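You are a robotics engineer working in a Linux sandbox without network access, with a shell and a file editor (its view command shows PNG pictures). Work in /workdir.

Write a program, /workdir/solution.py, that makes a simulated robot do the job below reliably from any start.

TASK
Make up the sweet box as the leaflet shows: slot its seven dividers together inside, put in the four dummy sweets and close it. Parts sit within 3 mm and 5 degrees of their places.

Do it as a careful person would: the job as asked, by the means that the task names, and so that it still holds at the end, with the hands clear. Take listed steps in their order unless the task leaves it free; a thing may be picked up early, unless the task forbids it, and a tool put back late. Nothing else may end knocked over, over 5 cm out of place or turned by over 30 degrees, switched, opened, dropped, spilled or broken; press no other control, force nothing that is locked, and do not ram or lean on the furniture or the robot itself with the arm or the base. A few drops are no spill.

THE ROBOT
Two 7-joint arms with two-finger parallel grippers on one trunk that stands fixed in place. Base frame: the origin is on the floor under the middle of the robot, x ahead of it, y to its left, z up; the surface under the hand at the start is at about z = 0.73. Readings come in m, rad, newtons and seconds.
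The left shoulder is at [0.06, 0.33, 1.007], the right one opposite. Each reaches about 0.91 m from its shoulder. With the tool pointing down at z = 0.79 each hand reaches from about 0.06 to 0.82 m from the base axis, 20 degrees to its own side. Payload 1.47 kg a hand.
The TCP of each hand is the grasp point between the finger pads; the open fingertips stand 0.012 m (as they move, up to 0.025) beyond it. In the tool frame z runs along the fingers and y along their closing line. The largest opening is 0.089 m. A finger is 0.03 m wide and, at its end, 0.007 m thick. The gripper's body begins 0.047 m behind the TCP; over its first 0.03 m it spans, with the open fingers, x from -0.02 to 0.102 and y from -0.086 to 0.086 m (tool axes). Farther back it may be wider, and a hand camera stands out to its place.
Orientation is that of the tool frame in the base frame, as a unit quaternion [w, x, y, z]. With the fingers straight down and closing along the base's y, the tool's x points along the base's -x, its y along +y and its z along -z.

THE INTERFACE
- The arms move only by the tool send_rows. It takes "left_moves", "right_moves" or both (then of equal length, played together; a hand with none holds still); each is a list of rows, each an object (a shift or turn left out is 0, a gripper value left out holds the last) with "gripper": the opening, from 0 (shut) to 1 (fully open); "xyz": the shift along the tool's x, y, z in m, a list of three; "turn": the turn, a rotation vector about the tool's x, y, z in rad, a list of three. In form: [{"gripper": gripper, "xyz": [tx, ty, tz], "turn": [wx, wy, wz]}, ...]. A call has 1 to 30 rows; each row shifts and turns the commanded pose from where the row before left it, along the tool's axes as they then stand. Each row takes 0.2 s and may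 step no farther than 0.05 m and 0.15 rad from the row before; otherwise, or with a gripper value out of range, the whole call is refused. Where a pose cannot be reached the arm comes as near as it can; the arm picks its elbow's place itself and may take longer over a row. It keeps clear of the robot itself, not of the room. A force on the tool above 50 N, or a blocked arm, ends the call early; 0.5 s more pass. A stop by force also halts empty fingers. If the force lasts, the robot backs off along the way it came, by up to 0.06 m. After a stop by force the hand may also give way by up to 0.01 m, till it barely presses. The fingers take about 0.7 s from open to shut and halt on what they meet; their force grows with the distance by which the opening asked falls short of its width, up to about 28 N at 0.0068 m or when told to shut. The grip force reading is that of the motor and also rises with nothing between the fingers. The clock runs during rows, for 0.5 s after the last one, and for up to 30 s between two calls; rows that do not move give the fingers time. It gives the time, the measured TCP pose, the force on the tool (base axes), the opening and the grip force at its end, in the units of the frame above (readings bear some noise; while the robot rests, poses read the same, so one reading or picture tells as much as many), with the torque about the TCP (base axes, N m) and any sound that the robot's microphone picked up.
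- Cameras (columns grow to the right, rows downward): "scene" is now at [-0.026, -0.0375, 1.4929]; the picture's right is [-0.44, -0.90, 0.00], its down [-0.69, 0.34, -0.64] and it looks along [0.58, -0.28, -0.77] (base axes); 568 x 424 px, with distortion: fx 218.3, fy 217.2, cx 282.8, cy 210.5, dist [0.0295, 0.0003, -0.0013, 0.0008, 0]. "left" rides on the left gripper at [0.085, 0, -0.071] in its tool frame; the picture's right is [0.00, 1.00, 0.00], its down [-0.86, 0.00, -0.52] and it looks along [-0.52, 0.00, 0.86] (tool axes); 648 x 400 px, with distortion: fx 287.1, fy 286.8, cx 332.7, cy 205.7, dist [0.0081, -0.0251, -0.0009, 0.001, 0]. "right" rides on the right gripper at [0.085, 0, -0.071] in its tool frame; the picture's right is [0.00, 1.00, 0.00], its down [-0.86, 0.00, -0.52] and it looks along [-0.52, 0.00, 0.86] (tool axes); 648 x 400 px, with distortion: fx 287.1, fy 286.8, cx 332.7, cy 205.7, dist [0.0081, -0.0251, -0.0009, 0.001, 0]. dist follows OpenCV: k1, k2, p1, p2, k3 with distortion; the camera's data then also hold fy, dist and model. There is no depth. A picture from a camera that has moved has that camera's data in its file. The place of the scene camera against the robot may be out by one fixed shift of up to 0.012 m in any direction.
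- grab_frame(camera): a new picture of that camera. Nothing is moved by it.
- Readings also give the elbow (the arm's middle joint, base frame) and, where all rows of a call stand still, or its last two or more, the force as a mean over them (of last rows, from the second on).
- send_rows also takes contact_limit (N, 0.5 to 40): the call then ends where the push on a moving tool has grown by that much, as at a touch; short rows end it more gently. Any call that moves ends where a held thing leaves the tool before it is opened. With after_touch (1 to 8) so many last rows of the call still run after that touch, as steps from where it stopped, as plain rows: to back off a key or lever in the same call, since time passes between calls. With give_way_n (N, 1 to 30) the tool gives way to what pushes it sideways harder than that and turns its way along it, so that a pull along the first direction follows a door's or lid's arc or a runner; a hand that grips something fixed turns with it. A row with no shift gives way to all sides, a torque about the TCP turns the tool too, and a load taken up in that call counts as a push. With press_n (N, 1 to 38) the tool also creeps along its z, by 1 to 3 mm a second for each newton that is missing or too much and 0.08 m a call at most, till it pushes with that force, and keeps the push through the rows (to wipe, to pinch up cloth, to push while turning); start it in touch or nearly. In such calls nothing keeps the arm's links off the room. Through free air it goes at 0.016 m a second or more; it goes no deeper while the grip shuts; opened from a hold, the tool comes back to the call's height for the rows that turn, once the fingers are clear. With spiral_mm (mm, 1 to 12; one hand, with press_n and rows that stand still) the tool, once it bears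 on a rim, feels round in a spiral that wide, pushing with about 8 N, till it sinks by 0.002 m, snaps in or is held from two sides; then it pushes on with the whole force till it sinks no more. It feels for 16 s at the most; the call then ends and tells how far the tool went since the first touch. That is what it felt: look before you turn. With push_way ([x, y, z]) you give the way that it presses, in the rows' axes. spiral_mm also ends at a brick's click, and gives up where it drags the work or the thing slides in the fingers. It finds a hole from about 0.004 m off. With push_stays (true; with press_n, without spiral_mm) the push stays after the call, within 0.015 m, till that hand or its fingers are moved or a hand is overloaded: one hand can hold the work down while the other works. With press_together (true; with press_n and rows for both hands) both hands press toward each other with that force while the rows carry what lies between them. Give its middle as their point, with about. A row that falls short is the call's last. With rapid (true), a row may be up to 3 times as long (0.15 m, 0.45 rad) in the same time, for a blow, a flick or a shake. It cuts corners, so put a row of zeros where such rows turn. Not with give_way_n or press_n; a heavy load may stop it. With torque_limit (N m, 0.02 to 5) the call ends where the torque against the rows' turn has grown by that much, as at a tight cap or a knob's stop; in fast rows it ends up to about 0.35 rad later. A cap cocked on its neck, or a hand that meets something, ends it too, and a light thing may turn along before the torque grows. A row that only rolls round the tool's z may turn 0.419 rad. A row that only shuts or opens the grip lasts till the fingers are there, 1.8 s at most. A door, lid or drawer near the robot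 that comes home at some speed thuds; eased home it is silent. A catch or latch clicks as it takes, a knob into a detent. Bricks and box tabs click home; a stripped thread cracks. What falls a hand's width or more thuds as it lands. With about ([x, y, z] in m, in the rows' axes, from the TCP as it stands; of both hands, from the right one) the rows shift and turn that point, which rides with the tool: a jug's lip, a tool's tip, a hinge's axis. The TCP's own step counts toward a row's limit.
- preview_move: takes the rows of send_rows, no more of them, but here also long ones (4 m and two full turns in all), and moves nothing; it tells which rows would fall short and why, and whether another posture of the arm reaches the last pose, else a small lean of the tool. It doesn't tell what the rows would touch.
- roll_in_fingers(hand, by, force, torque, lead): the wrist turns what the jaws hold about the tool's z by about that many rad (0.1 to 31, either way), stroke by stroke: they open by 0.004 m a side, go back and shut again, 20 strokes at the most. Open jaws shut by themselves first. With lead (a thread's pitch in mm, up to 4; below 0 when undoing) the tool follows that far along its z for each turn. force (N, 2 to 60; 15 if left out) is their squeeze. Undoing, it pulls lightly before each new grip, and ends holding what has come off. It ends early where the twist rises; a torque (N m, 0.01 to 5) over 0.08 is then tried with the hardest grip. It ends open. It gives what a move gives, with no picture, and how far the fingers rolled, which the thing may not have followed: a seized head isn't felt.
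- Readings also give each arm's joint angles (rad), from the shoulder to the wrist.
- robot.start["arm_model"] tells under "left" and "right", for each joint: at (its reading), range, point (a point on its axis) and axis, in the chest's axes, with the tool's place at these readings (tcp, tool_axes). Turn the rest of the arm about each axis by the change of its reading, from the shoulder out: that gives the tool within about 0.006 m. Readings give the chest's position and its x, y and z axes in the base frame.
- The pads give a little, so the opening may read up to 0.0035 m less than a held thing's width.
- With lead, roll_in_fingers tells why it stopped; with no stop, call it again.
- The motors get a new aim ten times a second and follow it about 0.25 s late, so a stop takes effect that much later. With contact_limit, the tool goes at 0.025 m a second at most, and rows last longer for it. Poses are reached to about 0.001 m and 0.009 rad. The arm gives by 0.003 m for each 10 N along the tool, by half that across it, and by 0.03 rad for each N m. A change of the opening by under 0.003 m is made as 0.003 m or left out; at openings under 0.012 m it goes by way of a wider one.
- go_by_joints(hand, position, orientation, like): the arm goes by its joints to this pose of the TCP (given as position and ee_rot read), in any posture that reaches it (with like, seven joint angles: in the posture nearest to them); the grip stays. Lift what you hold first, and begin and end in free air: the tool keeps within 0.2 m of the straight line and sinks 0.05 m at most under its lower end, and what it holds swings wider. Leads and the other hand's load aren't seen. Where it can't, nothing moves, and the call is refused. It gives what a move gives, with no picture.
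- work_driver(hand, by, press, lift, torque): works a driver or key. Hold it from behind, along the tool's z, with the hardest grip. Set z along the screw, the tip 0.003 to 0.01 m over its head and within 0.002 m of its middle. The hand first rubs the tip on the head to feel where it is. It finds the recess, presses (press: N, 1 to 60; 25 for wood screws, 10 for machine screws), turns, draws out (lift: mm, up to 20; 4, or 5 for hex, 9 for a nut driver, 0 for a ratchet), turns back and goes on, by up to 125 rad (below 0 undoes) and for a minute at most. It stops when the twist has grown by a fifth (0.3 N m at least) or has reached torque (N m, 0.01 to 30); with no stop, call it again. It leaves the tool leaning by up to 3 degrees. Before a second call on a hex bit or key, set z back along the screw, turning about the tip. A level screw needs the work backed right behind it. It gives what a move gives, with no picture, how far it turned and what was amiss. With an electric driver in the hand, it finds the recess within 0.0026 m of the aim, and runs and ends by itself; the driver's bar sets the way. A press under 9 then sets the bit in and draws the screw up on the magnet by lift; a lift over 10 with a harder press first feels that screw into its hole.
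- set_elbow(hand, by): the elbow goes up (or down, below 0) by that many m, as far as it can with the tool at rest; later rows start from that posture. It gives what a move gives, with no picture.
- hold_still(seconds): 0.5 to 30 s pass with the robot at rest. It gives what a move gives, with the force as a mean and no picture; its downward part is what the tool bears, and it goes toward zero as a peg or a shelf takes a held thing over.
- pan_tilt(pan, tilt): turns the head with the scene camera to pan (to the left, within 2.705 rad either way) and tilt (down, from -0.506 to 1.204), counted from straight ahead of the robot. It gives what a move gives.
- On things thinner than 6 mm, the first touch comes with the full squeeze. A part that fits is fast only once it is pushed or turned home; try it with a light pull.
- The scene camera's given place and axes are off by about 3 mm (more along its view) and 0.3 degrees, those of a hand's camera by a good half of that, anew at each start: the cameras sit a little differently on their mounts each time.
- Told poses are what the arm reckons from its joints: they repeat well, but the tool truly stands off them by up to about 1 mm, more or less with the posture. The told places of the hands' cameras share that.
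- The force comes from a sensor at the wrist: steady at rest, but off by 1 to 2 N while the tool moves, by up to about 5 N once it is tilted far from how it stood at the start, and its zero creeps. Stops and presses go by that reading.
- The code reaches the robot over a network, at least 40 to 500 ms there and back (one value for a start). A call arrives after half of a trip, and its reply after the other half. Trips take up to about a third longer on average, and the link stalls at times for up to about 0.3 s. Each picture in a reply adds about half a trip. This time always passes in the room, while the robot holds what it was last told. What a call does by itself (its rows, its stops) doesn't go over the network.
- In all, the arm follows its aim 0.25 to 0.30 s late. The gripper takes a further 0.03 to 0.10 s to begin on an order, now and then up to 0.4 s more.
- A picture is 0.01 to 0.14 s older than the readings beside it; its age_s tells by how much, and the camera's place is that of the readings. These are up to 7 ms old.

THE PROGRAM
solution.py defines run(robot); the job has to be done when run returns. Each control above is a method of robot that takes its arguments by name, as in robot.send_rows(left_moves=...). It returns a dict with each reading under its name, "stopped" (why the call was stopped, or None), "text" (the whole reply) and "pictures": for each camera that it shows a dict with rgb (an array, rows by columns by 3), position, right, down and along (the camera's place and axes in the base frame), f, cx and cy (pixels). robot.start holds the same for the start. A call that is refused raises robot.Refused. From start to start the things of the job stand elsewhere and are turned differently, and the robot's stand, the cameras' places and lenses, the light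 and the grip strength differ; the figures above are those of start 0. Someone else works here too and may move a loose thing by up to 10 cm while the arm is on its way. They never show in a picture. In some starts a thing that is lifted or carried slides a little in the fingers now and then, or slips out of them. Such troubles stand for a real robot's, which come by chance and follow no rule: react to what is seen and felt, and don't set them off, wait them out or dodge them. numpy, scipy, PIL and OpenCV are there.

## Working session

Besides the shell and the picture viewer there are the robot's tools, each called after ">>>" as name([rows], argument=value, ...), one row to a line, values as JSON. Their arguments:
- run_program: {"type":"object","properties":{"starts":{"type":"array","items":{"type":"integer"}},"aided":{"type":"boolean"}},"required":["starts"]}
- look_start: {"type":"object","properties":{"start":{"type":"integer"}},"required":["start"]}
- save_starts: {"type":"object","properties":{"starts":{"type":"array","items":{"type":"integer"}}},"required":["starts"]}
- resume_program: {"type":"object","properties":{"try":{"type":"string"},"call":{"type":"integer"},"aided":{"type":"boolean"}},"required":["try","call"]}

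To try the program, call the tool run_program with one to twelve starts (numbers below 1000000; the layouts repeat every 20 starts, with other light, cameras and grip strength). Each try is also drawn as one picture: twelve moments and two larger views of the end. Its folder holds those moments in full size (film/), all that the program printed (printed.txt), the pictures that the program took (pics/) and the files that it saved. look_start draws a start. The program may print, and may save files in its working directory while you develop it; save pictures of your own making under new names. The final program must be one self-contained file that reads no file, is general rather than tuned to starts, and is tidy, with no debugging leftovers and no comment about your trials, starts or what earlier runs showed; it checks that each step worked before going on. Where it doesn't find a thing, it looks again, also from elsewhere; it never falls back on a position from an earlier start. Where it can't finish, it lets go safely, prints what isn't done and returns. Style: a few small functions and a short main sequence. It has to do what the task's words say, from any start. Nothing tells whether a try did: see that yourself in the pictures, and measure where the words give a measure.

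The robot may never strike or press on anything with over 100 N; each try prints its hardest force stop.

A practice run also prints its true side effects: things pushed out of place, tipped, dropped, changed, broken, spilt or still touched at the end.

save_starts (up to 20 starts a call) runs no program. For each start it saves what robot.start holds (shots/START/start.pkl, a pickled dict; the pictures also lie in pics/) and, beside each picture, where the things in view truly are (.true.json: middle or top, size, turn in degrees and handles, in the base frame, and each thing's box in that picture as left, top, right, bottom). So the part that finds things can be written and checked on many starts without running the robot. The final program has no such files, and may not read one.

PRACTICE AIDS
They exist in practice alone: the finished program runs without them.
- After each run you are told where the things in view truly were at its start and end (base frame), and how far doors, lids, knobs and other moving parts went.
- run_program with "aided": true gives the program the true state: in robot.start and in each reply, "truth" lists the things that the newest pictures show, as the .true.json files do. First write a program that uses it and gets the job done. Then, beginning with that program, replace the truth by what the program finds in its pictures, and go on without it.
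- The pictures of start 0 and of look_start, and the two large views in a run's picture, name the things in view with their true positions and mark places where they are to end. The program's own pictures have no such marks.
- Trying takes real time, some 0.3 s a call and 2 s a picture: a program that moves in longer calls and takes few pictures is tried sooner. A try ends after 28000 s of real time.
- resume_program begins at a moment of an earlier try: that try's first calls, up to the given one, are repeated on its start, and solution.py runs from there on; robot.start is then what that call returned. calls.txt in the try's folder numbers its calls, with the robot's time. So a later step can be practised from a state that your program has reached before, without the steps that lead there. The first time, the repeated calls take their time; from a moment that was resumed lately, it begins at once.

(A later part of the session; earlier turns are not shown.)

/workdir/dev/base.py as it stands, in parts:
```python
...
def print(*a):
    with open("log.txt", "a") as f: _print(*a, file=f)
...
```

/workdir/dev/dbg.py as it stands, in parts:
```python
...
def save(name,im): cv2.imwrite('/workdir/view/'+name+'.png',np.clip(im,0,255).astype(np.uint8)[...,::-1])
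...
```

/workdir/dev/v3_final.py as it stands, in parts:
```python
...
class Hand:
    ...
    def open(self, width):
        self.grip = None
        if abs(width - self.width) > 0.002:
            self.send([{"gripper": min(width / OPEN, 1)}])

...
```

View /workdir/view/r1010.png

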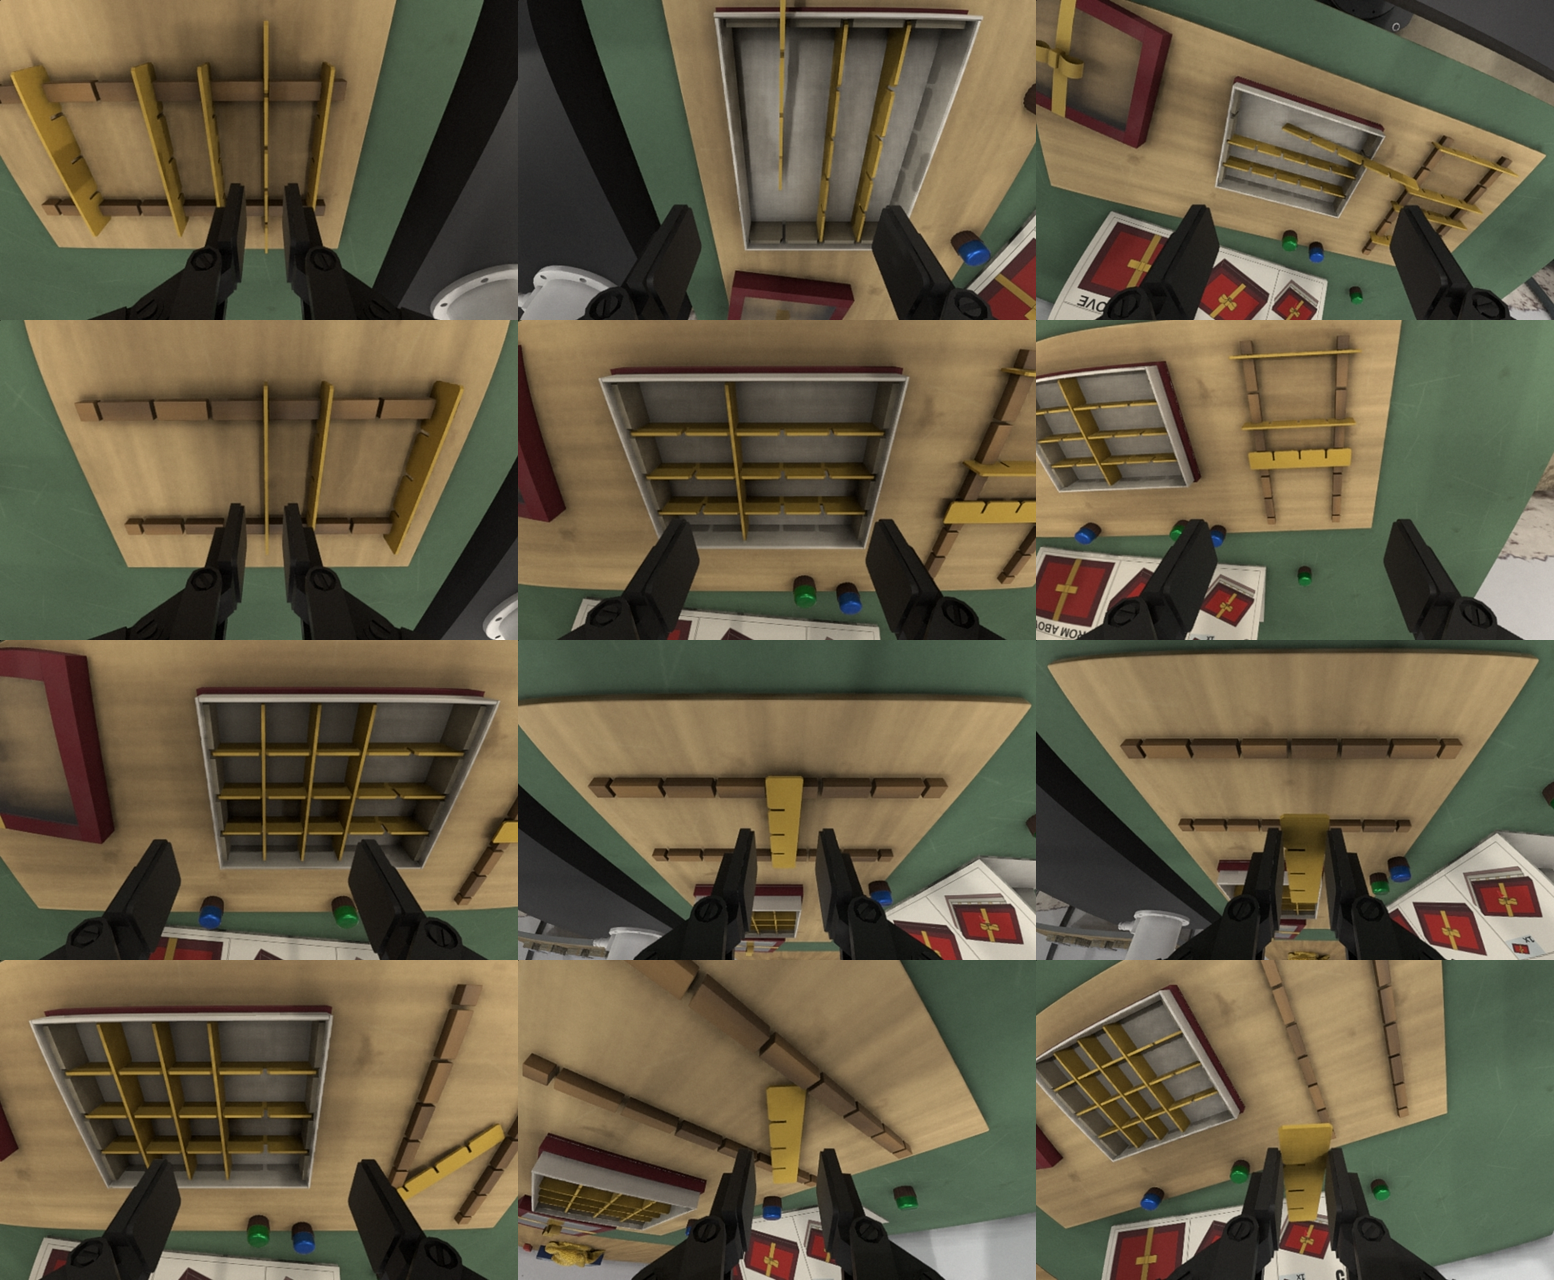

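View /workdir/view/r1007.png

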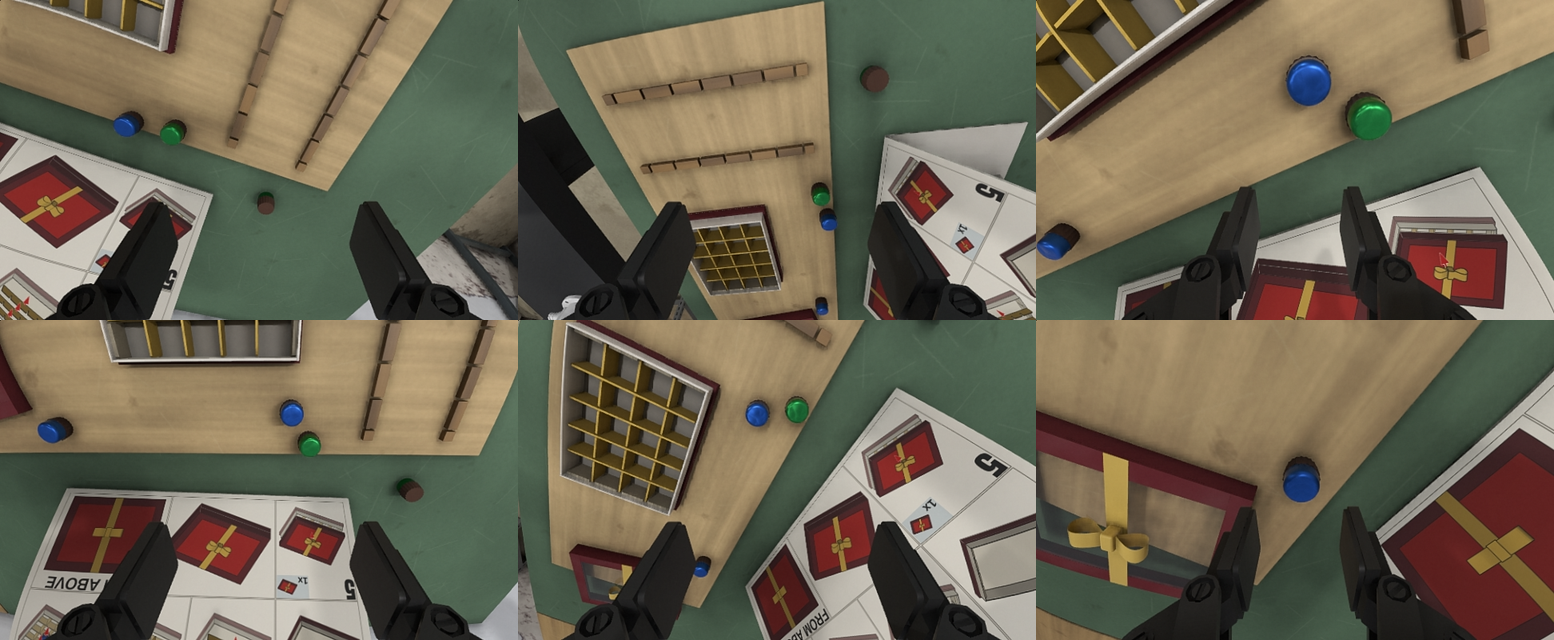

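>>> run_program(starts=[1012,1013,1014,1015,1016,1017,1018,1019,1022,1024,1026,1028])

```text
start 1012: the program ran to its end; ended at 686 s after 459 calls; force stops 0; side effects: none; picture: runs/048_start1012/film.png
truly, at the start (base frame, m): long divider middle [0.328, 0.13, 0.751], turned -90.0 degrees; long divider middle [0.436, 0.13, 0.751], turned -90.0 degrees; long divider middle [0.508, 0.13, 0.751], turned -90.0 degrees; short divider middle [0.292, 0.13, 0.751], turned -90.0 degrees; short divider middle [0.364, 0.13, 0.751], turned -90.0 degrees; short divider middle [0.4, 0.13, 0.751], turned -90.0 degrees; short divider middle [0.472, 0.13, 0.751], turned -90.0 degrees; green dummy sweet middle [0.621, 0.133, 0.744], turned -139.0 degrees; blue dummy sweet middle [0.5, -0.017, 0.753], turned 128.0 degrees; green dummy sweet middle [0.486, -0.077, 0.753], turned -45.0 degrees; blue dummy sweet middle [0.498, -0.29, 0.753], turned 26.0 degrees; window lid middle [0.325, -0.343, 0.758], turned -18.0 degrees; sweet box middle [0.365, -0.105, 0.755], turned -90.0 degrees; divider board middle [0.4, -0.105, 0.739], turned -90.0 degrees; sweet box leaflet middle [0.687, -0.142, 0.863], turned -86.0 degrees
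truly, at the end (base frame, m): long divider middle [0.331, -0.107, 0.754], turned -90.0 degrees; long divider middle [0.365, -0.107, 0.754], turned -90.0 degrees; long divider middle [0.399, -0.106, 0.754], turned -90.0 degrees; short divider middle [0.364, -0.056, 0.754], turned -180.0 degrees; short divider middle [0.365, -0.158, 0.754], turned -180.0 degrees; short divider middle [0.365, -0.09, 0.754], turned -180.0 degrees; short divider middle [0.365, -0.124, 0.754], turned -180.0 degrees; green dummy sweet middle [0.346, -0.072, 0.756], turned -134.0 degrees; blue dummy sweet middle [0.348, -0.141, 0.756], turned 117.0 degrees; green dummy sweet middle [0.381, -0.141, 0.756], turned -27.0 degrees; blue dummy sweet middle [0.381, -0.073, 0.756], turned 68.0 degrees; window lid middle [0.365, -0.107, 0.773], turned -90.0 degrees; sweet box middle [0.364, -0.107, 0.755], turned -90.0 degrees; divider board middle [0.4, -0.105, 0.739], turned -90.0 degrees

start 1013: the program ran to its end; ended at 530 s after 440 calls; force stops 0; side effects: none; picture: runs/048_start1013/film.png
truly, at the start (base frame, m): long divider middle [0.428, 0.13, 0.751], turned -90.0 degrees; long divider middle [0.536, 0.13, 0.751], turned -90.0 degrees; long divider middle [0.608, 0.13, 0.751], turned -90.0 degrees; short divider middle [0.392, 0.13, 0.751], turned -90.0 degrees; short divider middle [0.464, 0.13, 0.751], turned -90.0 degrees; short divider middle [0.5, 0.13, 0.751], turned -90.0 degrees; short divider middle [0.572, 0.13, 0.751], turned -90.0 degrees; green dummy sweet middle [0.669, 0.122, 0.744], turned 98.0 degrees; blue dummy sweet middle [0.607, -0.176, 0.753], turned 3.0 degrees; green dummy sweet middle [0.633, -0.221, 0.753], turned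 117.0 degrees; blue dummy sweet middle [0.602, -0.122, 0.753], turned -15.0 degrees; window lid middle [0.501, -0.362, 0.758], turned 149.0 degrees; sweet box middle [0.465, -0.105, 0.755], turned -90.0 degrees; divider board middle [0.5, -0.105, 0.739], turned -90.0 degrees
truly, at the end (base frame, m): long divider middle [0.43, -0.105, 0.754], turned -89.0 degrees; long divider middle [0.464, -0.105, 0.754], turned -89.0 degrees; long divider middle [0.498, -0.104, 0.754], turned -89.0 degrees; short divider middle [0.463, -0.054, 0.754], turned -179.0 degrees; short divider middle [0.465, -0.156, 0.754], turned -179.0 degrees; short divider middle [0.464, -0.088, 0.754], turned -179.0 degrees; short divider middle [0.465, -0.122, 0.754], turned -179.0 degrees; green dummy sweet middle [0.446, -0.071, 0.756], turned 62.0 degrees; blue dummy sweet middle [0.479, -0.071, 0.756], turned 37.0 degrees; green dummy sweet middle [0.48, -0.139, 0.756], turned 155.0 degrees; blue dummy sweet middle [0.446, -0.139, 0.756], turned 12.0 degrees; window lid middle [0.464, -0.105, 0.773], turned 91.0 degrees; sweet box middle [0.464, -0.105, 0.755], turned -89.0 degrees

start 1014: the program ran to its end; ended at 895 s after 584 calls; force stops 0; side effects: none; picture: runs/048_start1014/film.png
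truly, at the start (base frame, m): long divider middle [0.378, 0.03, 0.751], turned -90.0 degrees; long divider middle [0.486, 0.03, 0.751], turned -90.0 degrees; long divider middle [0.558, 0.03, 0.751], turned -90.0 degrees; short divider middle [0.342, 0.03, 0.751], turned -90.0 degrees; short divider middle [0.414, 0.03, 0.751], turned -90.0 degrees; short divider middle [0.45, 0.03, 0.751], turned -90.0 degrees; short divider middle [0.522, 0.03, 0.751], turned -90.0 degrees; green dummy sweet middle [0.626, 0.093, 0.744], turned -103.0 degrees; blue dummy sweet middle [0.583, -0.243, 0.753], turned -121.0 degrees; green dummy sweet middle [0.577, -0.379, 0.753], turned -178.0 degrees; blue dummy sweet middle [0.55, -0.175, 0.753], turned 90.0 degrees; window lid middle [0.391, -0.516, 0.758], turned 103.0 degrees; sweet box middle [0.415, -0.205, 0.755], turned -90.0 degrees; divider board middle [0.45, -0.205, 0.739], turned -90.0 degrees; sweet box leaflet middle [0.758, -0.243, 0.863], turned -85.0 degrees
truly, at the end (base frame, m): long divider middle [0.381, -0.205, 0.754], turned -90.0 degrees; long divider middle [0.415, -0.205, 0.754], turned -90.0 degrees; long divider middle [0.449, -0.205, 0.754], turned -90.0 degrees; short divider middle [0.415, -0.256, 0.754], turned -180.0 degrees; short divider middle [0.415, -0.222, 0.754], turned -180.0 degrees; short divider middle [0.415, -0.188, 0.754], turned -180.0 degrees; short divider middle [0.415, -0.154, 0.754], turned 0.0 degrees; green dummy sweet middle [0.398, -0.171, 0.756], turned -136.0 degrees; blue dummy sweet middle [0.397, -0.238, 0.756], turned -79.0 degrees; green dummy sweet middle [0.431, -0.237, 0.756], turned -123.0 degrees; blue dummy sweet middle [0.431, -0.17, 0.756], turned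 130.0 degrees; window lid middle [0.415, -0.204, 0.773], turned 90.0 degrees; sweet box middle [0.415, -0.205, 0.755], turned -90.0 degrees; divider board middle [0.449, -0.205, 0.739], turned -90.0 degrees

start 1015: the program ran to its end; ended at 539 s after 442 calls; force stops 0; side effects: none; picture: runs/048_start1015/film.png
truly, at the start (base frame, m): long divider middle [0.428, 0.23, 0.751], turned -90.0 degrees; long divider middle [0.536, 0.23, 0.751], turned -90.0 degrees; long divider middle [0.608, 0.23, 0.751], turned -90.0 degrees; short divider middle [0.392, 0.23, 0.751], turned -90.0 degrees; short divider middle [0.464, 0.23, 0.751], turned -90.0 degrees; short divider middle [0.5, 0.23, 0.751], turned -90.0 degrees; short divider middle [0.572, 0.23, 0.751], turned -90.0 degrees; green dummy sweet middle [0.597, 0.048, 0.753], turned -152.0 degrees; blue dummy sweet middle [0.636, -0.106, 0.753], turned -149.0 degrees; green dummy sweet middle [0.631, -0.193, 0.753], turned 58.0 degrees; blue dummy sweet middle [0.636, -0.002, 0.753], turned -30.0 degrees; window lid middle [0.416, -0.223, 0.758], turned -177.0 degrees; sweet box middle [0.465, -0.005, 0.755], turned -90.0 degrees; divider board middle [0.5, -0.005, 0.739], turned -90.0 degrees; sweet box leaflet middle [0.803, -0.038, 0.863], turned -85.0 degrees
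truly, at the end (base frame, m): long divider middle [0.43, -0.004, 0.754], turned -90.0 degrees; long divider middle [0.464, -0.004, 0.754], turned -90.0 degrees; long divider middle [0.498, -0.004, 0.754], turned -90.0 degrees; short divider middle [0.464, 0.046, 0.754], turned -180.0 degrees; short divider middle [0.465, -0.055, 0.754], turned -180.0 degrees; short divider middle [0.464, 0.012, 0.754], turned -180.0 degrees; short divider middle [0.464, -0.022, 0.754], turned -180.0 degrees; green dummy sweet middle [0.446, 0.03, 0.756], turned -135.0 degrees; blue dummy sweet middle [0.447, -0.038, 0.756], turned -119.0 degrees; green dummy sweet middle [0.481, -0.037, 0.756], turned 99.0 degrees; blue dummy sweet middle [0.481, 0.029, 0.756], turned -10.0 degrees; window lid middle [0.464, -0.004, 0.773], turned 90.0 degrees

start 1016: the program ran to its end; ended at 522 s after 459 calls; force stops 0; side effects: none; picture: runs/048_start1016/film.png
truly, at the start (base frame, m): long divider middle [0.328, 0.08, 0.751], turned -90.0 degrees; long divider middle [0.436, 0.08, 0.751], turned -90.0 degrees; long divider middle [0.508, 0.08, 0.751], turned -90.0 degrees; short divider middle [0.292, 0.08, 0.751], turned -90.0 degrees; short divider middle [0.364, 0.08, 0.751], turned -90.0 degrees; short divider middle [0.4, 0.08, 0.751], turned -90.0 degrees; short divider middle [0.472, 0.08, 0.751], turned -90.0 degrees; green dummy sweet middle [0.662, 0.085, 0.744], turned 101.0 degrees; blue dummy sweet middle [0.528, -0.301, 0.753], turned 140.0 degrees; green dummy sweet middle [0.5, -0.185, 0.753], turned 90.0 degrees; blue dummy sweet middle [0.518, -0.116, 0.753], turned 72.0 degrees; window lid middle [0.382, -0.432, 0.758], turned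 76.0 degrees; sweet box middle [0.365, -0.155, 0.755], turned -90.0 degrees; divider board middle [0.4, -0.155, 0.739], turned -90.0 degrees; sweet box leaflet middle [0.677, -0.198, 0.863], turned -92.0 degrees
truly, at the end (base frame, m): long divider middle [0.33, -0.152, 0.754], turned -90.0 degrees; long divider middle [0.364, -0.152, 0.754], turned -90.0 degrees; long divider middle [0.398, -0.152, 0.754], turned -90.0 degrees; short divider middle [0.364, -0.101, 0.754], turned 180.0 degrees; short divider middle [0.364, -0.203, 0.754], turned 180.0 degrees; short divider middle [0.364, -0.135, 0.754], turned 180.0 degrees; short divider middle [0.364, -0.169, 0.754], turned 180.0 degrees; green dummy sweet middle [0.346, -0.118, 0.756], turned 119.0 degrees; blue dummy sweet middle [0.38, -0.119, 0.756], turned -165.0 degrees; green dummy sweet middle [0.38, -0.186, 0.756], turned 133.0 degrees; blue dummy sweet middle [0.347, -0.186, 0.756], turned 98.0 degrees; window lid middle [0.364, -0.152, 0.773], turned 90.0 degrees; sweet box middle [0.364, -0.152, 0.755], turned -90.0 degrees; divider board middle [0.399, -0.155, 0.739], turned -90.0 degrees

start 1017: the program ran to its end; ended at 595 s after 453 calls; force stops 0; side effects: none; picture: runs/048_start1017/film.png
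truly, at the start (base frame, m): long divider middle [0.428, 0.08, 0.751], turned -90.0 degrees; long divider middle [0.536, 0.08, 0.751], turned -90.0 degrees; long divider middle [0.608, 0.08, 0.751], turned -90.0 degrees; short divider middle [0.392, 0.08, 0.751], turned -90.0 degrees; short divider middle [0.464, 0.08, 0.751], turned -90.0 degrees; short divider middle [0.5, 0.08, 0.751], turned -90.0 degrees; short divider middle [0.572, 0.08, 0.751], turned -90.0 degrees; green dummy sweet middle [0.634, -0.13, 0.753], turned 64.0 degrees; blue dummy sweet middle [0.593, -0.397, 0.753], turned 52.0 degrees; green dummy sweet middle [0.627, -0.259, 0.753], turned 57.0 degrees; blue dummy sweet middle [0.672, 0.123, 0.744], turned -56.0 degrees; window lid middle [0.434, -0.443, 0.758], turned 150.0 degrees; sweet box middle [0.465, -0.155, 0.755], turned -90.0 degrees; divider board middle [0.5, -0.155, 0.739], turned -90.0 degrees
truly, at the end (base frame, m): long divider middle [0.427, -0.155, 0.754], turned -90.0 degrees; long divider middle [0.461, -0.155, 0.754], turned -90.0 degrees; long divider middle [0.495, -0.155, 0.754], turned -89.0 degrees; short divider middle [0.46, -0.104, 0.754], turned -179.0 degrees; short divider middle [0.461, -0.206, 0.754], turned -179.0 degrees; short divider middle [0.46, -0.138, 0.754], turned -179.0 degrees; short divider middle [0.461, -0.172, 0.754], turned -179.0 degrees; green dummy sweet middle [0.443, -0.12, 0.756], turned 93.0 degrees; blue dummy sweet middle [0.444, -0.189, 0.756], turned 112.0 degrees; green dummy sweet middle [0.478, -0.187, 0.756], turned 101.0 degrees; blue dummy sweet middle [0.477, -0.121, 0.756], turned -97.0 degrees; window lid middle [0.461, -0.155, 0.773], turned 91.0 degrees;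 sweet box middle [0.461, -0.155, 0.755], turned -89.0 degrees; divider board middle [0.497, -0.155, 0.739], turned -90.0 degrees

start 1018: the program ran to its end; ended at 531 s after 453 calls; force stops 0; side effects: none; picture: runs/048_start1018/film.png
truly, at the start (base frame, m): long divider middle [0.378, 0.03, 0.751], turned -90.0 degrees; long divider middle [0.486, 0.03, 0.751], turned -90.0 degrees; long divider middle [0.558, 0.03, 0.751], turned -90.0 degrees; short divider middle [0.342, 0.03, 0.751], turned -90.0 degrees; short divider middle [0.414, 0.03, 0.751], turned -90.0 degrees; short divider middle [0.45, 0.03, 0.751], turned -90.0 degrees; short divider middle [0.522, 0.03, 0.751], turned -90.0 degrees; green dummy sweet middle [0.574, -0.093, 0.753], turned 125.0 degrees; blue dummy sweet middle [0.552, -0.396, 0.753], turned -172.0 degrees; green dummy sweet middle [0.577, -0.243, 0.753], turned -121.0 degrees; blue dummy sweet middle [0.567, -0.322, 0.753], turned 129.0 degrees; window lid middle [0.428, -0.497, 0.758], turned 93.0 degrees; sweet box leaflet middle [0.752, -0.195, 0.863], turned -93.0 degrees; divider board middle [0.45, -0.205, 0.739], turned -90.0 degrees; sweet box middle [0.415, -0.205, 0.755], turned -90.0 degrees
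truly, at the end (base frame, m): long divider middle [0.381, -0.205, 0.754], turned -90.0 degrees; long divider middle [0.416, -0.205, 0.754], turned -90.0 degrees; long divider middle [0.449, -0.205, 0.754], turned -90.0 degrees; short divider middle [0.415, -0.154, 0.754], turned 1.0 degrees; short divider middle [0.416, -0.256, 0.754], turned 0.0 degrees; short divider middle [0.415, -0.188, 0.754], turned 0.0 degrees; short divider middle [0.416, -0.222, 0.754], turned 0.0 degrees; green dummy sweet middle [0.398, -0.17, 0.756], turned 148.0 degrees; blue dummy sweet middle [0.398, -0.239, 0.756], turned -111.0 degrees; green dummy sweet middle [0.432, -0.238, 0.756], turned -75.0 degrees; blue dummy sweet middle [0.432, -0.17, 0.756], turned -174.0 degrees; window lid middle [0.416, -0.205, 0.773], turned 91.0 degrees; sweet box middle [0.416, -0.204, 0.755], turned -90.0 degrees; divider board middle [0.45, -0.205, 0.739], turned -90.0 degrees

start 1019: the program ran to its end; ended at 643 s after 495 calls; force stops 0; side effects: none; picture: runs/048_start1019/film.png
truly, at the start (base frame, m): long divider middle [0.328, 0.18, 0.751], turned -90.0 degrees; long divider middle [0.436, 0.18, 0.751], turned -90.0 degrees; long divider middle [0.508, 0.18, 0.751], turned -90.0 degrees; short divider middle [0.292, 0.18, 0.751], turned -90.0 degrees; short divider middle [0.364, 0.18, 0.751], turned -90.0 degrees; short divider middle [0.4, 0.18, 0.751], turned -90.0 degrees; short divider middle [0.472, 0.18, 0.751], turned -90.0 degrees; green dummy sweet middle [0.603, 0.26, 0.744], turned -63.0 degrees; blue dummy sweet middle [0.537, -0.019, 0.753], turned 90.0 degrees; green dummy sweet middle [0.527, -0.214, 0.753], turned -21.0 degrees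; blue dummy sweet middle [0.485, -0.044, 0.753], turned 23.0 degrees; window lid middle [0.362, -0.357, 0.758], turned -26.0 degrees; sweet box middle [0.365, -0.055, 0.755], turned -90.0 degrees; divider board middle [0.4, -0.055, 0.739], turned -90.0 degrees; sweet box leaflet middle [0.709, -0.018, 0.863], turned -100.0 degrees
truly, at the end (base frame, m): long divider middle [0.33, -0.055, 0.754], turned -90.0 degrees; long divider middle [0.363, -0.055, 0.754], turned -90.0 degrees; long divider middle [0.398, -0.055, 0.754], turned -90.0 degrees; short divider middle [0.363, -0.004, 0.754], turned -180.0 degrees; short divider middle [0.364, -0.106, 0.754], turned -180.0 degrees; short divider middle [0.364, -0.038, 0.754], turned -180.0 degrees; short divider middle [0.364, -0.072, 0.754], turned -180.0 degrees; green dummy sweet middle [0.346, -0.022, 0.756], turned 47.0 degrees; blue dummy sweet middle [0.346, -0.09, 0.756], turned 80.0 degrees; green dummy sweet middle [0.38, -0.088, 0.756], turned 18.0 degrees; blue dummy sweet middle [0.381, -0.021, 0.756], turned 10.0 degrees; window lid middle [0.363, -0.055, 0.773], turned -90.0 degrees

start 1022: the program ran to its end; ended at 641 s after 523 calls; force stops 0; side effects: none; picture: runs/048_start1022/film.png
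truly, at the start (base frame, m): long divider middle [0.328, 0.08, 0.751], turned -90.0 degrees; long divider middle [0.436, 0.08, 0.751], turned -90.0 degrees; long divider middle [0.508, 0.08, 0.751], turned -90.0 degrees; short divider middle [0.292, 0.08, 0.751], turned -90.0 degrees; short divider middle [0.364, 0.08, 0.751], turned -90.0 degrees; short divider middle [0.4, 0.08, 0.751], turned -90.0 degrees; short divider middle [0.472, 0.08, 0.751], turned -90.0 degrees; green dummy sweet middle [0.535, -0.341, 0.753], turned 69.0 degrees; blue dummy sweet middle [0.506, -0.276, 0.753], turned 46.0 degrees; green dummy sweet middle [0.5, -0.185, 0.753], turned 90.0 degrees; blue dummy sweet middle [0.512, -0.11, 0.753], turned 124.0 degrees; window lid middle [0.373, -0.43, 0.758], turned -177.0 degrees; sweet box middle [0.365, -0.155, 0.755], turned -90.0 degrees; divider board middle [0.4, -0.155, 0.739], turned -90.0 degrees; sweet box leaflet middle [0.692, -0.156, 0.863], turned -97.0 degrees
truly, at the end (base frame, m): long divider middle [0.33, -0.155, 0.754], turned -90.0 degrees; long divider middle [0.364, -0.155, 0.754], turned -90.0 degrees; long divider middle [0.398, -0.155, 0.754], turned -90.0 degrees; short divider middle [0.364, -0.104, 0.754], turned 180.0 degrees; short divider middle [0.364, -0.138, 0.754], turned 180.0 degrees; short divider middle [0.364, -0.206, 0.754], turned 180.0 degrees; short divider middle [0.364, -0.172, 0.754], turned 180.0 degrees; green dummy sweet middle [0.381, -0.19, 0.756], turned 118.0 degrees; blue dummy sweet middle [0.379, -0.122, 0.756], turned 98.0 degrees; green dummy sweet middle [0.346, -0.121, 0.756], turned 117.0 degrees; blue dummy sweet middle [0.346, -0.189, 0.756], turned 154.0 degrees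; window lid middle [0.363, -0.155, 0.773], turned -90.0 degrees; sweet box middle [0.363, -0.155, 0.755], turned -90.0 degrees; divider board middle [0.399, -0.155, 0.739], turned -90.0 degrees

start 1024: the program ran to its end; ended at 738 s after 485 calls; force stops 0; side effects: none; picture: runs/048_start1024/film.png
truly, at the start (base frame, m): long divider middle [0.328, 0.18, 0.751], turned -90.0 degrees; long divider middle [0.436, 0.18, 0.751], turned -90.0 degrees; long divider middle [0.508, 0.18, 0.751], turned -90.0 degrees; short divider middle [0.292, 0.18, 0.751], turned -90.0 degrees; short divider middle [0.364, 0.18, 0.751], turned -90.0 degrees; short divider middle [0.4, 0.18, 0.751], turned -90.0 degrees; short divider middle [0.472, 0.18, 0.751], turned -90.0 degrees; green dummy sweet middle [0.538, 0.003, 0.753], turned -80.0 degrees; blue dummy sweet middle [0.488, -0.233, 0.753], turned -45.0 degrees; green dummy sweet middle [0.501, -0.05, 0.753], turned -108.0 degrees; blue dummy sweet middle [0.509, -0.129, 0.753], turned -79.0 degrees; window lid middle [0.329, -0.265, 0.758], turned 178.0 degrees; sweet box middle [0.365, -0.055, 0.755], turned -90.0 degrees; divider board middle [0.4, -0.055, 0.739], turned -90.0 degrees; sweet box leaflet middle [0.69, -0.174, 0.863], turned -85.0 degrees
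truly, at the end (base frame, m): long divider middle [0.33, -0.056, 0.754], turned -90.0 degrees; long divider middle [0.364, -0.056, 0.754], turned -90.0 degrees; long divider middle [0.398, -0.056, 0.754], turned -90.0 degrees; short divider middle [0.364, -0.005, 0.754], turned 180.0 degrees; short divider middle [0.364, -0.107, 0.754], turned 180.0 degrees; short divider middle [0.364, -0.039, 0.754], turned 180.0 degrees; short divider middle [0.364, -0.073, 0.754], turned 180.0 degrees; green dummy sweet middle [0.381, -0.089, 0.756], turned -98.0 degrees; blue dummy sweet middle [0.381, -0.022, 0.756], turned -6.0 degrees; green dummy sweet middle [0.347, -0.021, 0.756], turned -116.0 degrees; blue dummy sweet middle [0.346, -0.089, 0.756], turned -82.0 degrees; window lid middle [0.363, -0.056, 0.773], turned -90.0 degrees

start 1026: the program ran to its end; ended at 522 s after 430 calls; force stops 0; side effects: none; picture: runs/048_start1026/film.png
truly, at the start (base frame, m): long divider middle [0.428, 0.13, 0.751], turned -90.0 degrees; long divider middle [0.536, 0.13, 0.751], turned -90.0 degrees; long divider middle [0.608, 0.13, 0.751], turned -90.0 degrees; short divider middle [0.392, 0.13, 0.751], turned -90.0 degrees; short divider middle [0.464, 0.13, 0.751], turned -90.0 degrees; short divider middle [0.5, 0.13, 0.751], turned -90.0 degrees; short divider middle [0.572, 0.13, 0.751], turned -90.0 degrees; green dummy sweet middle [0.6, -0.015, 0.753], turned 90.0 degrees; blue dummy sweet middle [0.625, -0.251, 0.753], turned -118.0 degrees; green dummy sweet middle [0.6, -0.135, 0.753], turned 90.0 degrees; blue dummy sweet middle [0.631, -0.092, 0.753], turned 164.0 degrees; window lid middle [0.43, -0.361, 0.758], turned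 21.0 degrees; sweet box middle [0.465, -0.105, 0.755], turned -90.0 degrees; divider board middle [0.5, -0.105, 0.739], turned -90.0 degrees; sweet box leaflet middle [0.762, -0.037, 0.863], turned -91.0 degrees
truly, at the end (base frame, m): long divider middle [0.431, -0.106, 0.754], turned -90.0 degrees; long divider middle [0.465, -0.105, 0.754], turned -90.0 degrees; long divider middle [0.499, -0.105, 0.754], turned -90.0 degrees; short divider middle [0.465, -0.055, 0.754], turned -180.0 degrees; short divider middle [0.464, -0.157, 0.754], turned -180.0 degrees; short divider middle [0.465, -0.089, 0.754], turned -180.0 degrees; short divider middle [0.464, -0.123, 0.754], turned -180.0 degrees; green dummy sweet middle [0.448, -0.07, 0.756], turned 110.0 degrees; blue dummy sweet middle [0.481, -0.071, 0.756], turned -80.0 degrees; green dummy sweet middle [0.481, -0.139, 0.756], turned 118.0 degrees; blue dummy sweet middle [0.447, -0.138, 0.756], turned -169.0 degrees; window lid middle [0.465, -0.106, 0.773], turned 90.0 degrees; sweet box middle [0.465, -0.106, 0.755], turned -90.0 degrees

start 1028: the program ran to its end; ended at 739 s after 589 calls; force stops 0; side effects: none; picture: runs/048_start1028/film.png
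truly, at the start (base frame, m): long divider middle [0.328, 0.03, 0.751], turned -90.0 degrees; long divider middle [0.436, 0.03, 0.751], turned -90.0 degrees; long divider middle [0.508, 0.03, 0.751], turned -90.0 degrees; short divider middle [0.292, 0.03, 0.751], turned -90.0 degrees; short divider middle [0.364, 0.03, 0.751], turned -90.0 degrees; short divider middle [0.4, 0.03, 0.751], turned -90.0 degrees; short divider middle [0.472, 0.03, 0.751], turned -90.0 degrees; green dummy sweet middle [0.597, 0.107, 0.744], turned 135.0 degrees; blue dummy sweet middle [0.501, -0.433, 0.753], turned 53.0 degrees; green dummy sweet middle [0.522, -0.258, 0.753], turned -36.0 degrees; blue dummy sweet middle [0.516, -0.314, 0.753], turned 11.0 degrees; window lid middle [0.325, -0.517, 0.758], turned 93.0 degrees; sweet box middle [0.365, -0.205, 0.755], turned -90.0 degrees; divider board middle [0.4, -0.205, 0.739], turned -90.0 degrees; sweet box leaflet middle [0.704, -0.28, 0.863], turned -78.0 degrees
truly, at the end (base frame, m): long divider middle [0.331, -0.205, 0.754], turned -89.0 degrees; long divider middle [0.365, -0.205, 0.754], turned -90.0 degrees; long divider middle [0.399, -0.204, 0.754], turned -90.0 degrees; short divider middle [0.365, -0.154, 0.754], turned -180.0 degrees; short divider middle [0.366, -0.256, 0.754], turned -180.0 degrees; short divider middle [0.365, -0.188, 0.754], turned 0.0 degrees; short divider middle [0.365, -0.222, 0.754], turned 0.0 degrees; green dummy sweet middle [0.347, -0.172, 0.756], turned -162.0 degrees; blue dummy sweet middle [0.382, -0.171, 0.756], turned 121.0 degrees; green dummy sweet middle [0.382, -0.238, 0.756], turned 12.0 degrees; blue dummy sweet middle [0.347, -0.239, 0.756], turned 63.0 degrees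; window lid middle [0.364, -0.206, 0.773], turned 90.0 degrees; sweet box middle [0.365, -0.205, 0.755], turned -90.0 degrees; divider board middle [0.399, -0.205, 0.739], turned -90.0 degrees; sweet box leaflet middle [0.704, -0.28, 0.863], turned -78.0 degrees
```

```bash
cd /workdir
cat > dev/t30.py <<'E'
import numpy as np
# true end places (mm) copied from the run's reply: box (or lid where the box is not listed), longs, shorts, greens, blues, lid
D={
1012:((364,-107,-90),[(331,-107),(365,-107),(399,-106)],[(364,-56),(365,-158),(365,-90),(365,-124)],[(346,-72),(381,-141)],[(348,-141),(381,-73)],(365,-107)),
1013:((464,-105,-89),[(430,-105),(464,-105),(498,-104)],[(463,-54),(465,-156),(464,-88),(465,-122)],[(446,-71),(480,-139)],[(479,-71),(446,-139)],(464,-105)),
1014:((415,-205,-90),[(381,-205),(415,-205),(449,-205)],[(415,-256),(415,-222),(415,-188),(415,-154)],[(398,-171),(431,-237)],[(397,-238),(431,-170)],(415,-204)),
1015:((464,-4,-90),[(430,-4),(464,-4),(498,-4)],[(464,46),(465,-55),(464,12),(464,-22)],[(446,30),(481,-37)],[(447,-38),(481,29)],(464,-4)),
1016:((364,-152,-90),[(330,-152),(364,-152),(398,-152)],[(364,-101),(364,-203),(364,-135),(364,-169)],[(346,-118),(380,-186)],[(380,-119),(347,-186)],(364,-152)),
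1017:((461,-155,-89),[(427,-155),(461,-155),(495,-155)],[(460,-104),(461,-206),(460,-138),(461,-172)],[(443,-120),(478,-187)],[(444,-189),(477,-121)],(461,-155)),
1018:((416,-204,-90),[(381,-205),(416,-205),(449,-205)],[(415,-154),(416,-256),(415,-188),(416,-222)],[(398,-170),(432,-238)],[(398,-239),(432,-170)],(416,-205)),
1019:((363,-55,-90),[(330,-55),(363,-55),(398,-55)],[(363,-4),(364,-106),(364,-38),(364,-72)],[(346,-22),(380,-88)],[(346,-90),(381,-21)],(363,-55)),
1022:((363,-155,-90),[(330,-155),(364,-155),(398,-155)],[(364,-104),(364,-138),(364,-206),(364,-172)],[(381,-190),(346,-121)],[(379,-122),(346,-189)],(363,-155)),
1024:((363,-56,-90),[(330,-56),(364,-56),(398,-56)],[(364,-5),(364,-107),(364,-39),(364,-73)],[(381,-89),(347,-21)],[(381,-22),(346,-89)],(363,-56)),
1026:((465,-106,-90),[(431,-106),(465,-105),(499,-105)],[(465,-55),(464,-157),(465,-89),(464,-123)],[(448,-70),(481,-139)],[(481,-71),(447,-138)],(465,-106)),
1028:((365,-205,-90),[(331,-205),(365,-205),(399,-204)],[(365,-154),(366,-256),(365,-188),(365,-222)],[(347,-172),(382,-238)],[(382,-171),(347,-239)],(364,-206)),
}
W=[[(-34,0),(0,0),(34,0)],[(0,-51),(0,-17),(0,17),(0,51)],[(17,-34),(-17,34)],[(17,34),(-17,-34)],[(0,0)]]
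for s,(b,*parts) in D.items():
    parts[-1]=[parts[-1]]; a=np.radians(b[2]+90); R=np.array([[np.cos(a),-np.sin(a)],[np.sin(a),np.cos(a)]])
    e=[np.linalg.norm((np.array(w)@R.T+b[:2])[:,None]-np.array(p)[None],axis=2).min(1).max() for w,p in zip(W,parts)]
    print(s,np.round(e,1))
E
python dev/t30.py
for d in runs/048_*; do echo $d $(ls $d/pics | grep 'scene.png' | tr '\n' ' ') "printed:" $(wc -c < $d/printed.txt); done; cmp runs/048_start1012/solution.py solution.py && echo same-file
```

```text
1012 [1.4 1.  1.4 1.  1. ]
1013 [0.6 0.7 1.6 1.6 0. ]
1014 [0.  0.  2.2 1.4 1. ]
1015 [0. 1. 1. 1. 0.]
1016 [0.  0.  1.  1.4 0. ]
1017 [0.6 0.9 1.8 0.7 0. ]
1018 [1.4 1.4 1.  1.4 1. ]
1019 [1. 1. 1. 1. 0.]
1022 [1.  1.  1.4 1.4 0. ]
1024 [1.  1.  1.4 1.  0. ]
1026 [1.  1.  2.  2.2 0. ]
1028 [1.  1.  1.4 1.  1.4]
runs/048_start1012 000_scene.png 003_scene.png printed: 0
runs/048_start1013 000_scene.png 003_scene.png printed: 0
runs/048_start1014 000_scene.png 004_scene.png 164_scene.png 314_scene.png printed: 0
runs/048_start1015 000_scene.png 003_scene.png printed: 0
runs/048_start1016 000_scene.png 003_scene.png printed: 0
runs/048_start1017 000_scene.png 003_scene.png printed: 0
runs/048_start1018 000_scene.png 003_scene.png 095_scene.png printed: 0
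runs/048_start1019 000_scene.png 003_scene.png printed: 0
runs/048_start1022 000_scene.png 003_scene.png 197_scene.png 319_scene.png 353_scene.png 380_scene.png printed: 0
runs/048_start1024 000_scene.png 003_scene.png 413_scene.png printed: 0
runs/048_start1026 000_scene.png 003_scene.png 428_scene.png printed: 0
runs/048_start1028 000_scene.png 003_scene.png 133_scene.png 273_scene.png 590_scene.png printed: 0
same-file
```

```bash
cd /workdir; cat > dev/t31.py <<'E'
import sys,glob,os
from PIL import Image, ImageDraw
rows=[]
for d in sys.argv[2:]:
    fs=sorted(glob.glob(f'/workdir/runs/{d}/pics/*.png'))
    sc=[i for i,f in enumerate(fs) if f.endswith('scene.png') and int(os.path.basename(f)[:3])>10]
    for i in sc: rows.append([(d[-4:],f) for f in fs[i-1:i+3]])
w,h=454,280
W=Image.new('RGB',(w*4,h*len(rows)))
for r,row in enumerate(rows):
    for c,(d,f) in enumerate(row):
        im=Image.open(f).convert('RGB')
        if f.endswith('scene.png'): im=im.crop((90,90,430,300))
        im=im.resize((w,h),Image.LANCZOS); ImageDraw.Draw(im).text((4,4),d+' '+os.path.basename(f),fill=(255,255,0))
        W.paste(im,(c*w,r*h))
W.save('/workdir/view/'+sys.argv[1]+'.png')
E
python dev/t31.py ra 048_start1014 048_start1018 048_start1024 048_start1026; python dev/t31.py rb 048_start1022; python dev/t31.py rc 048_start1028 046_start1000 046_start1009
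```

```text
(no output)
```

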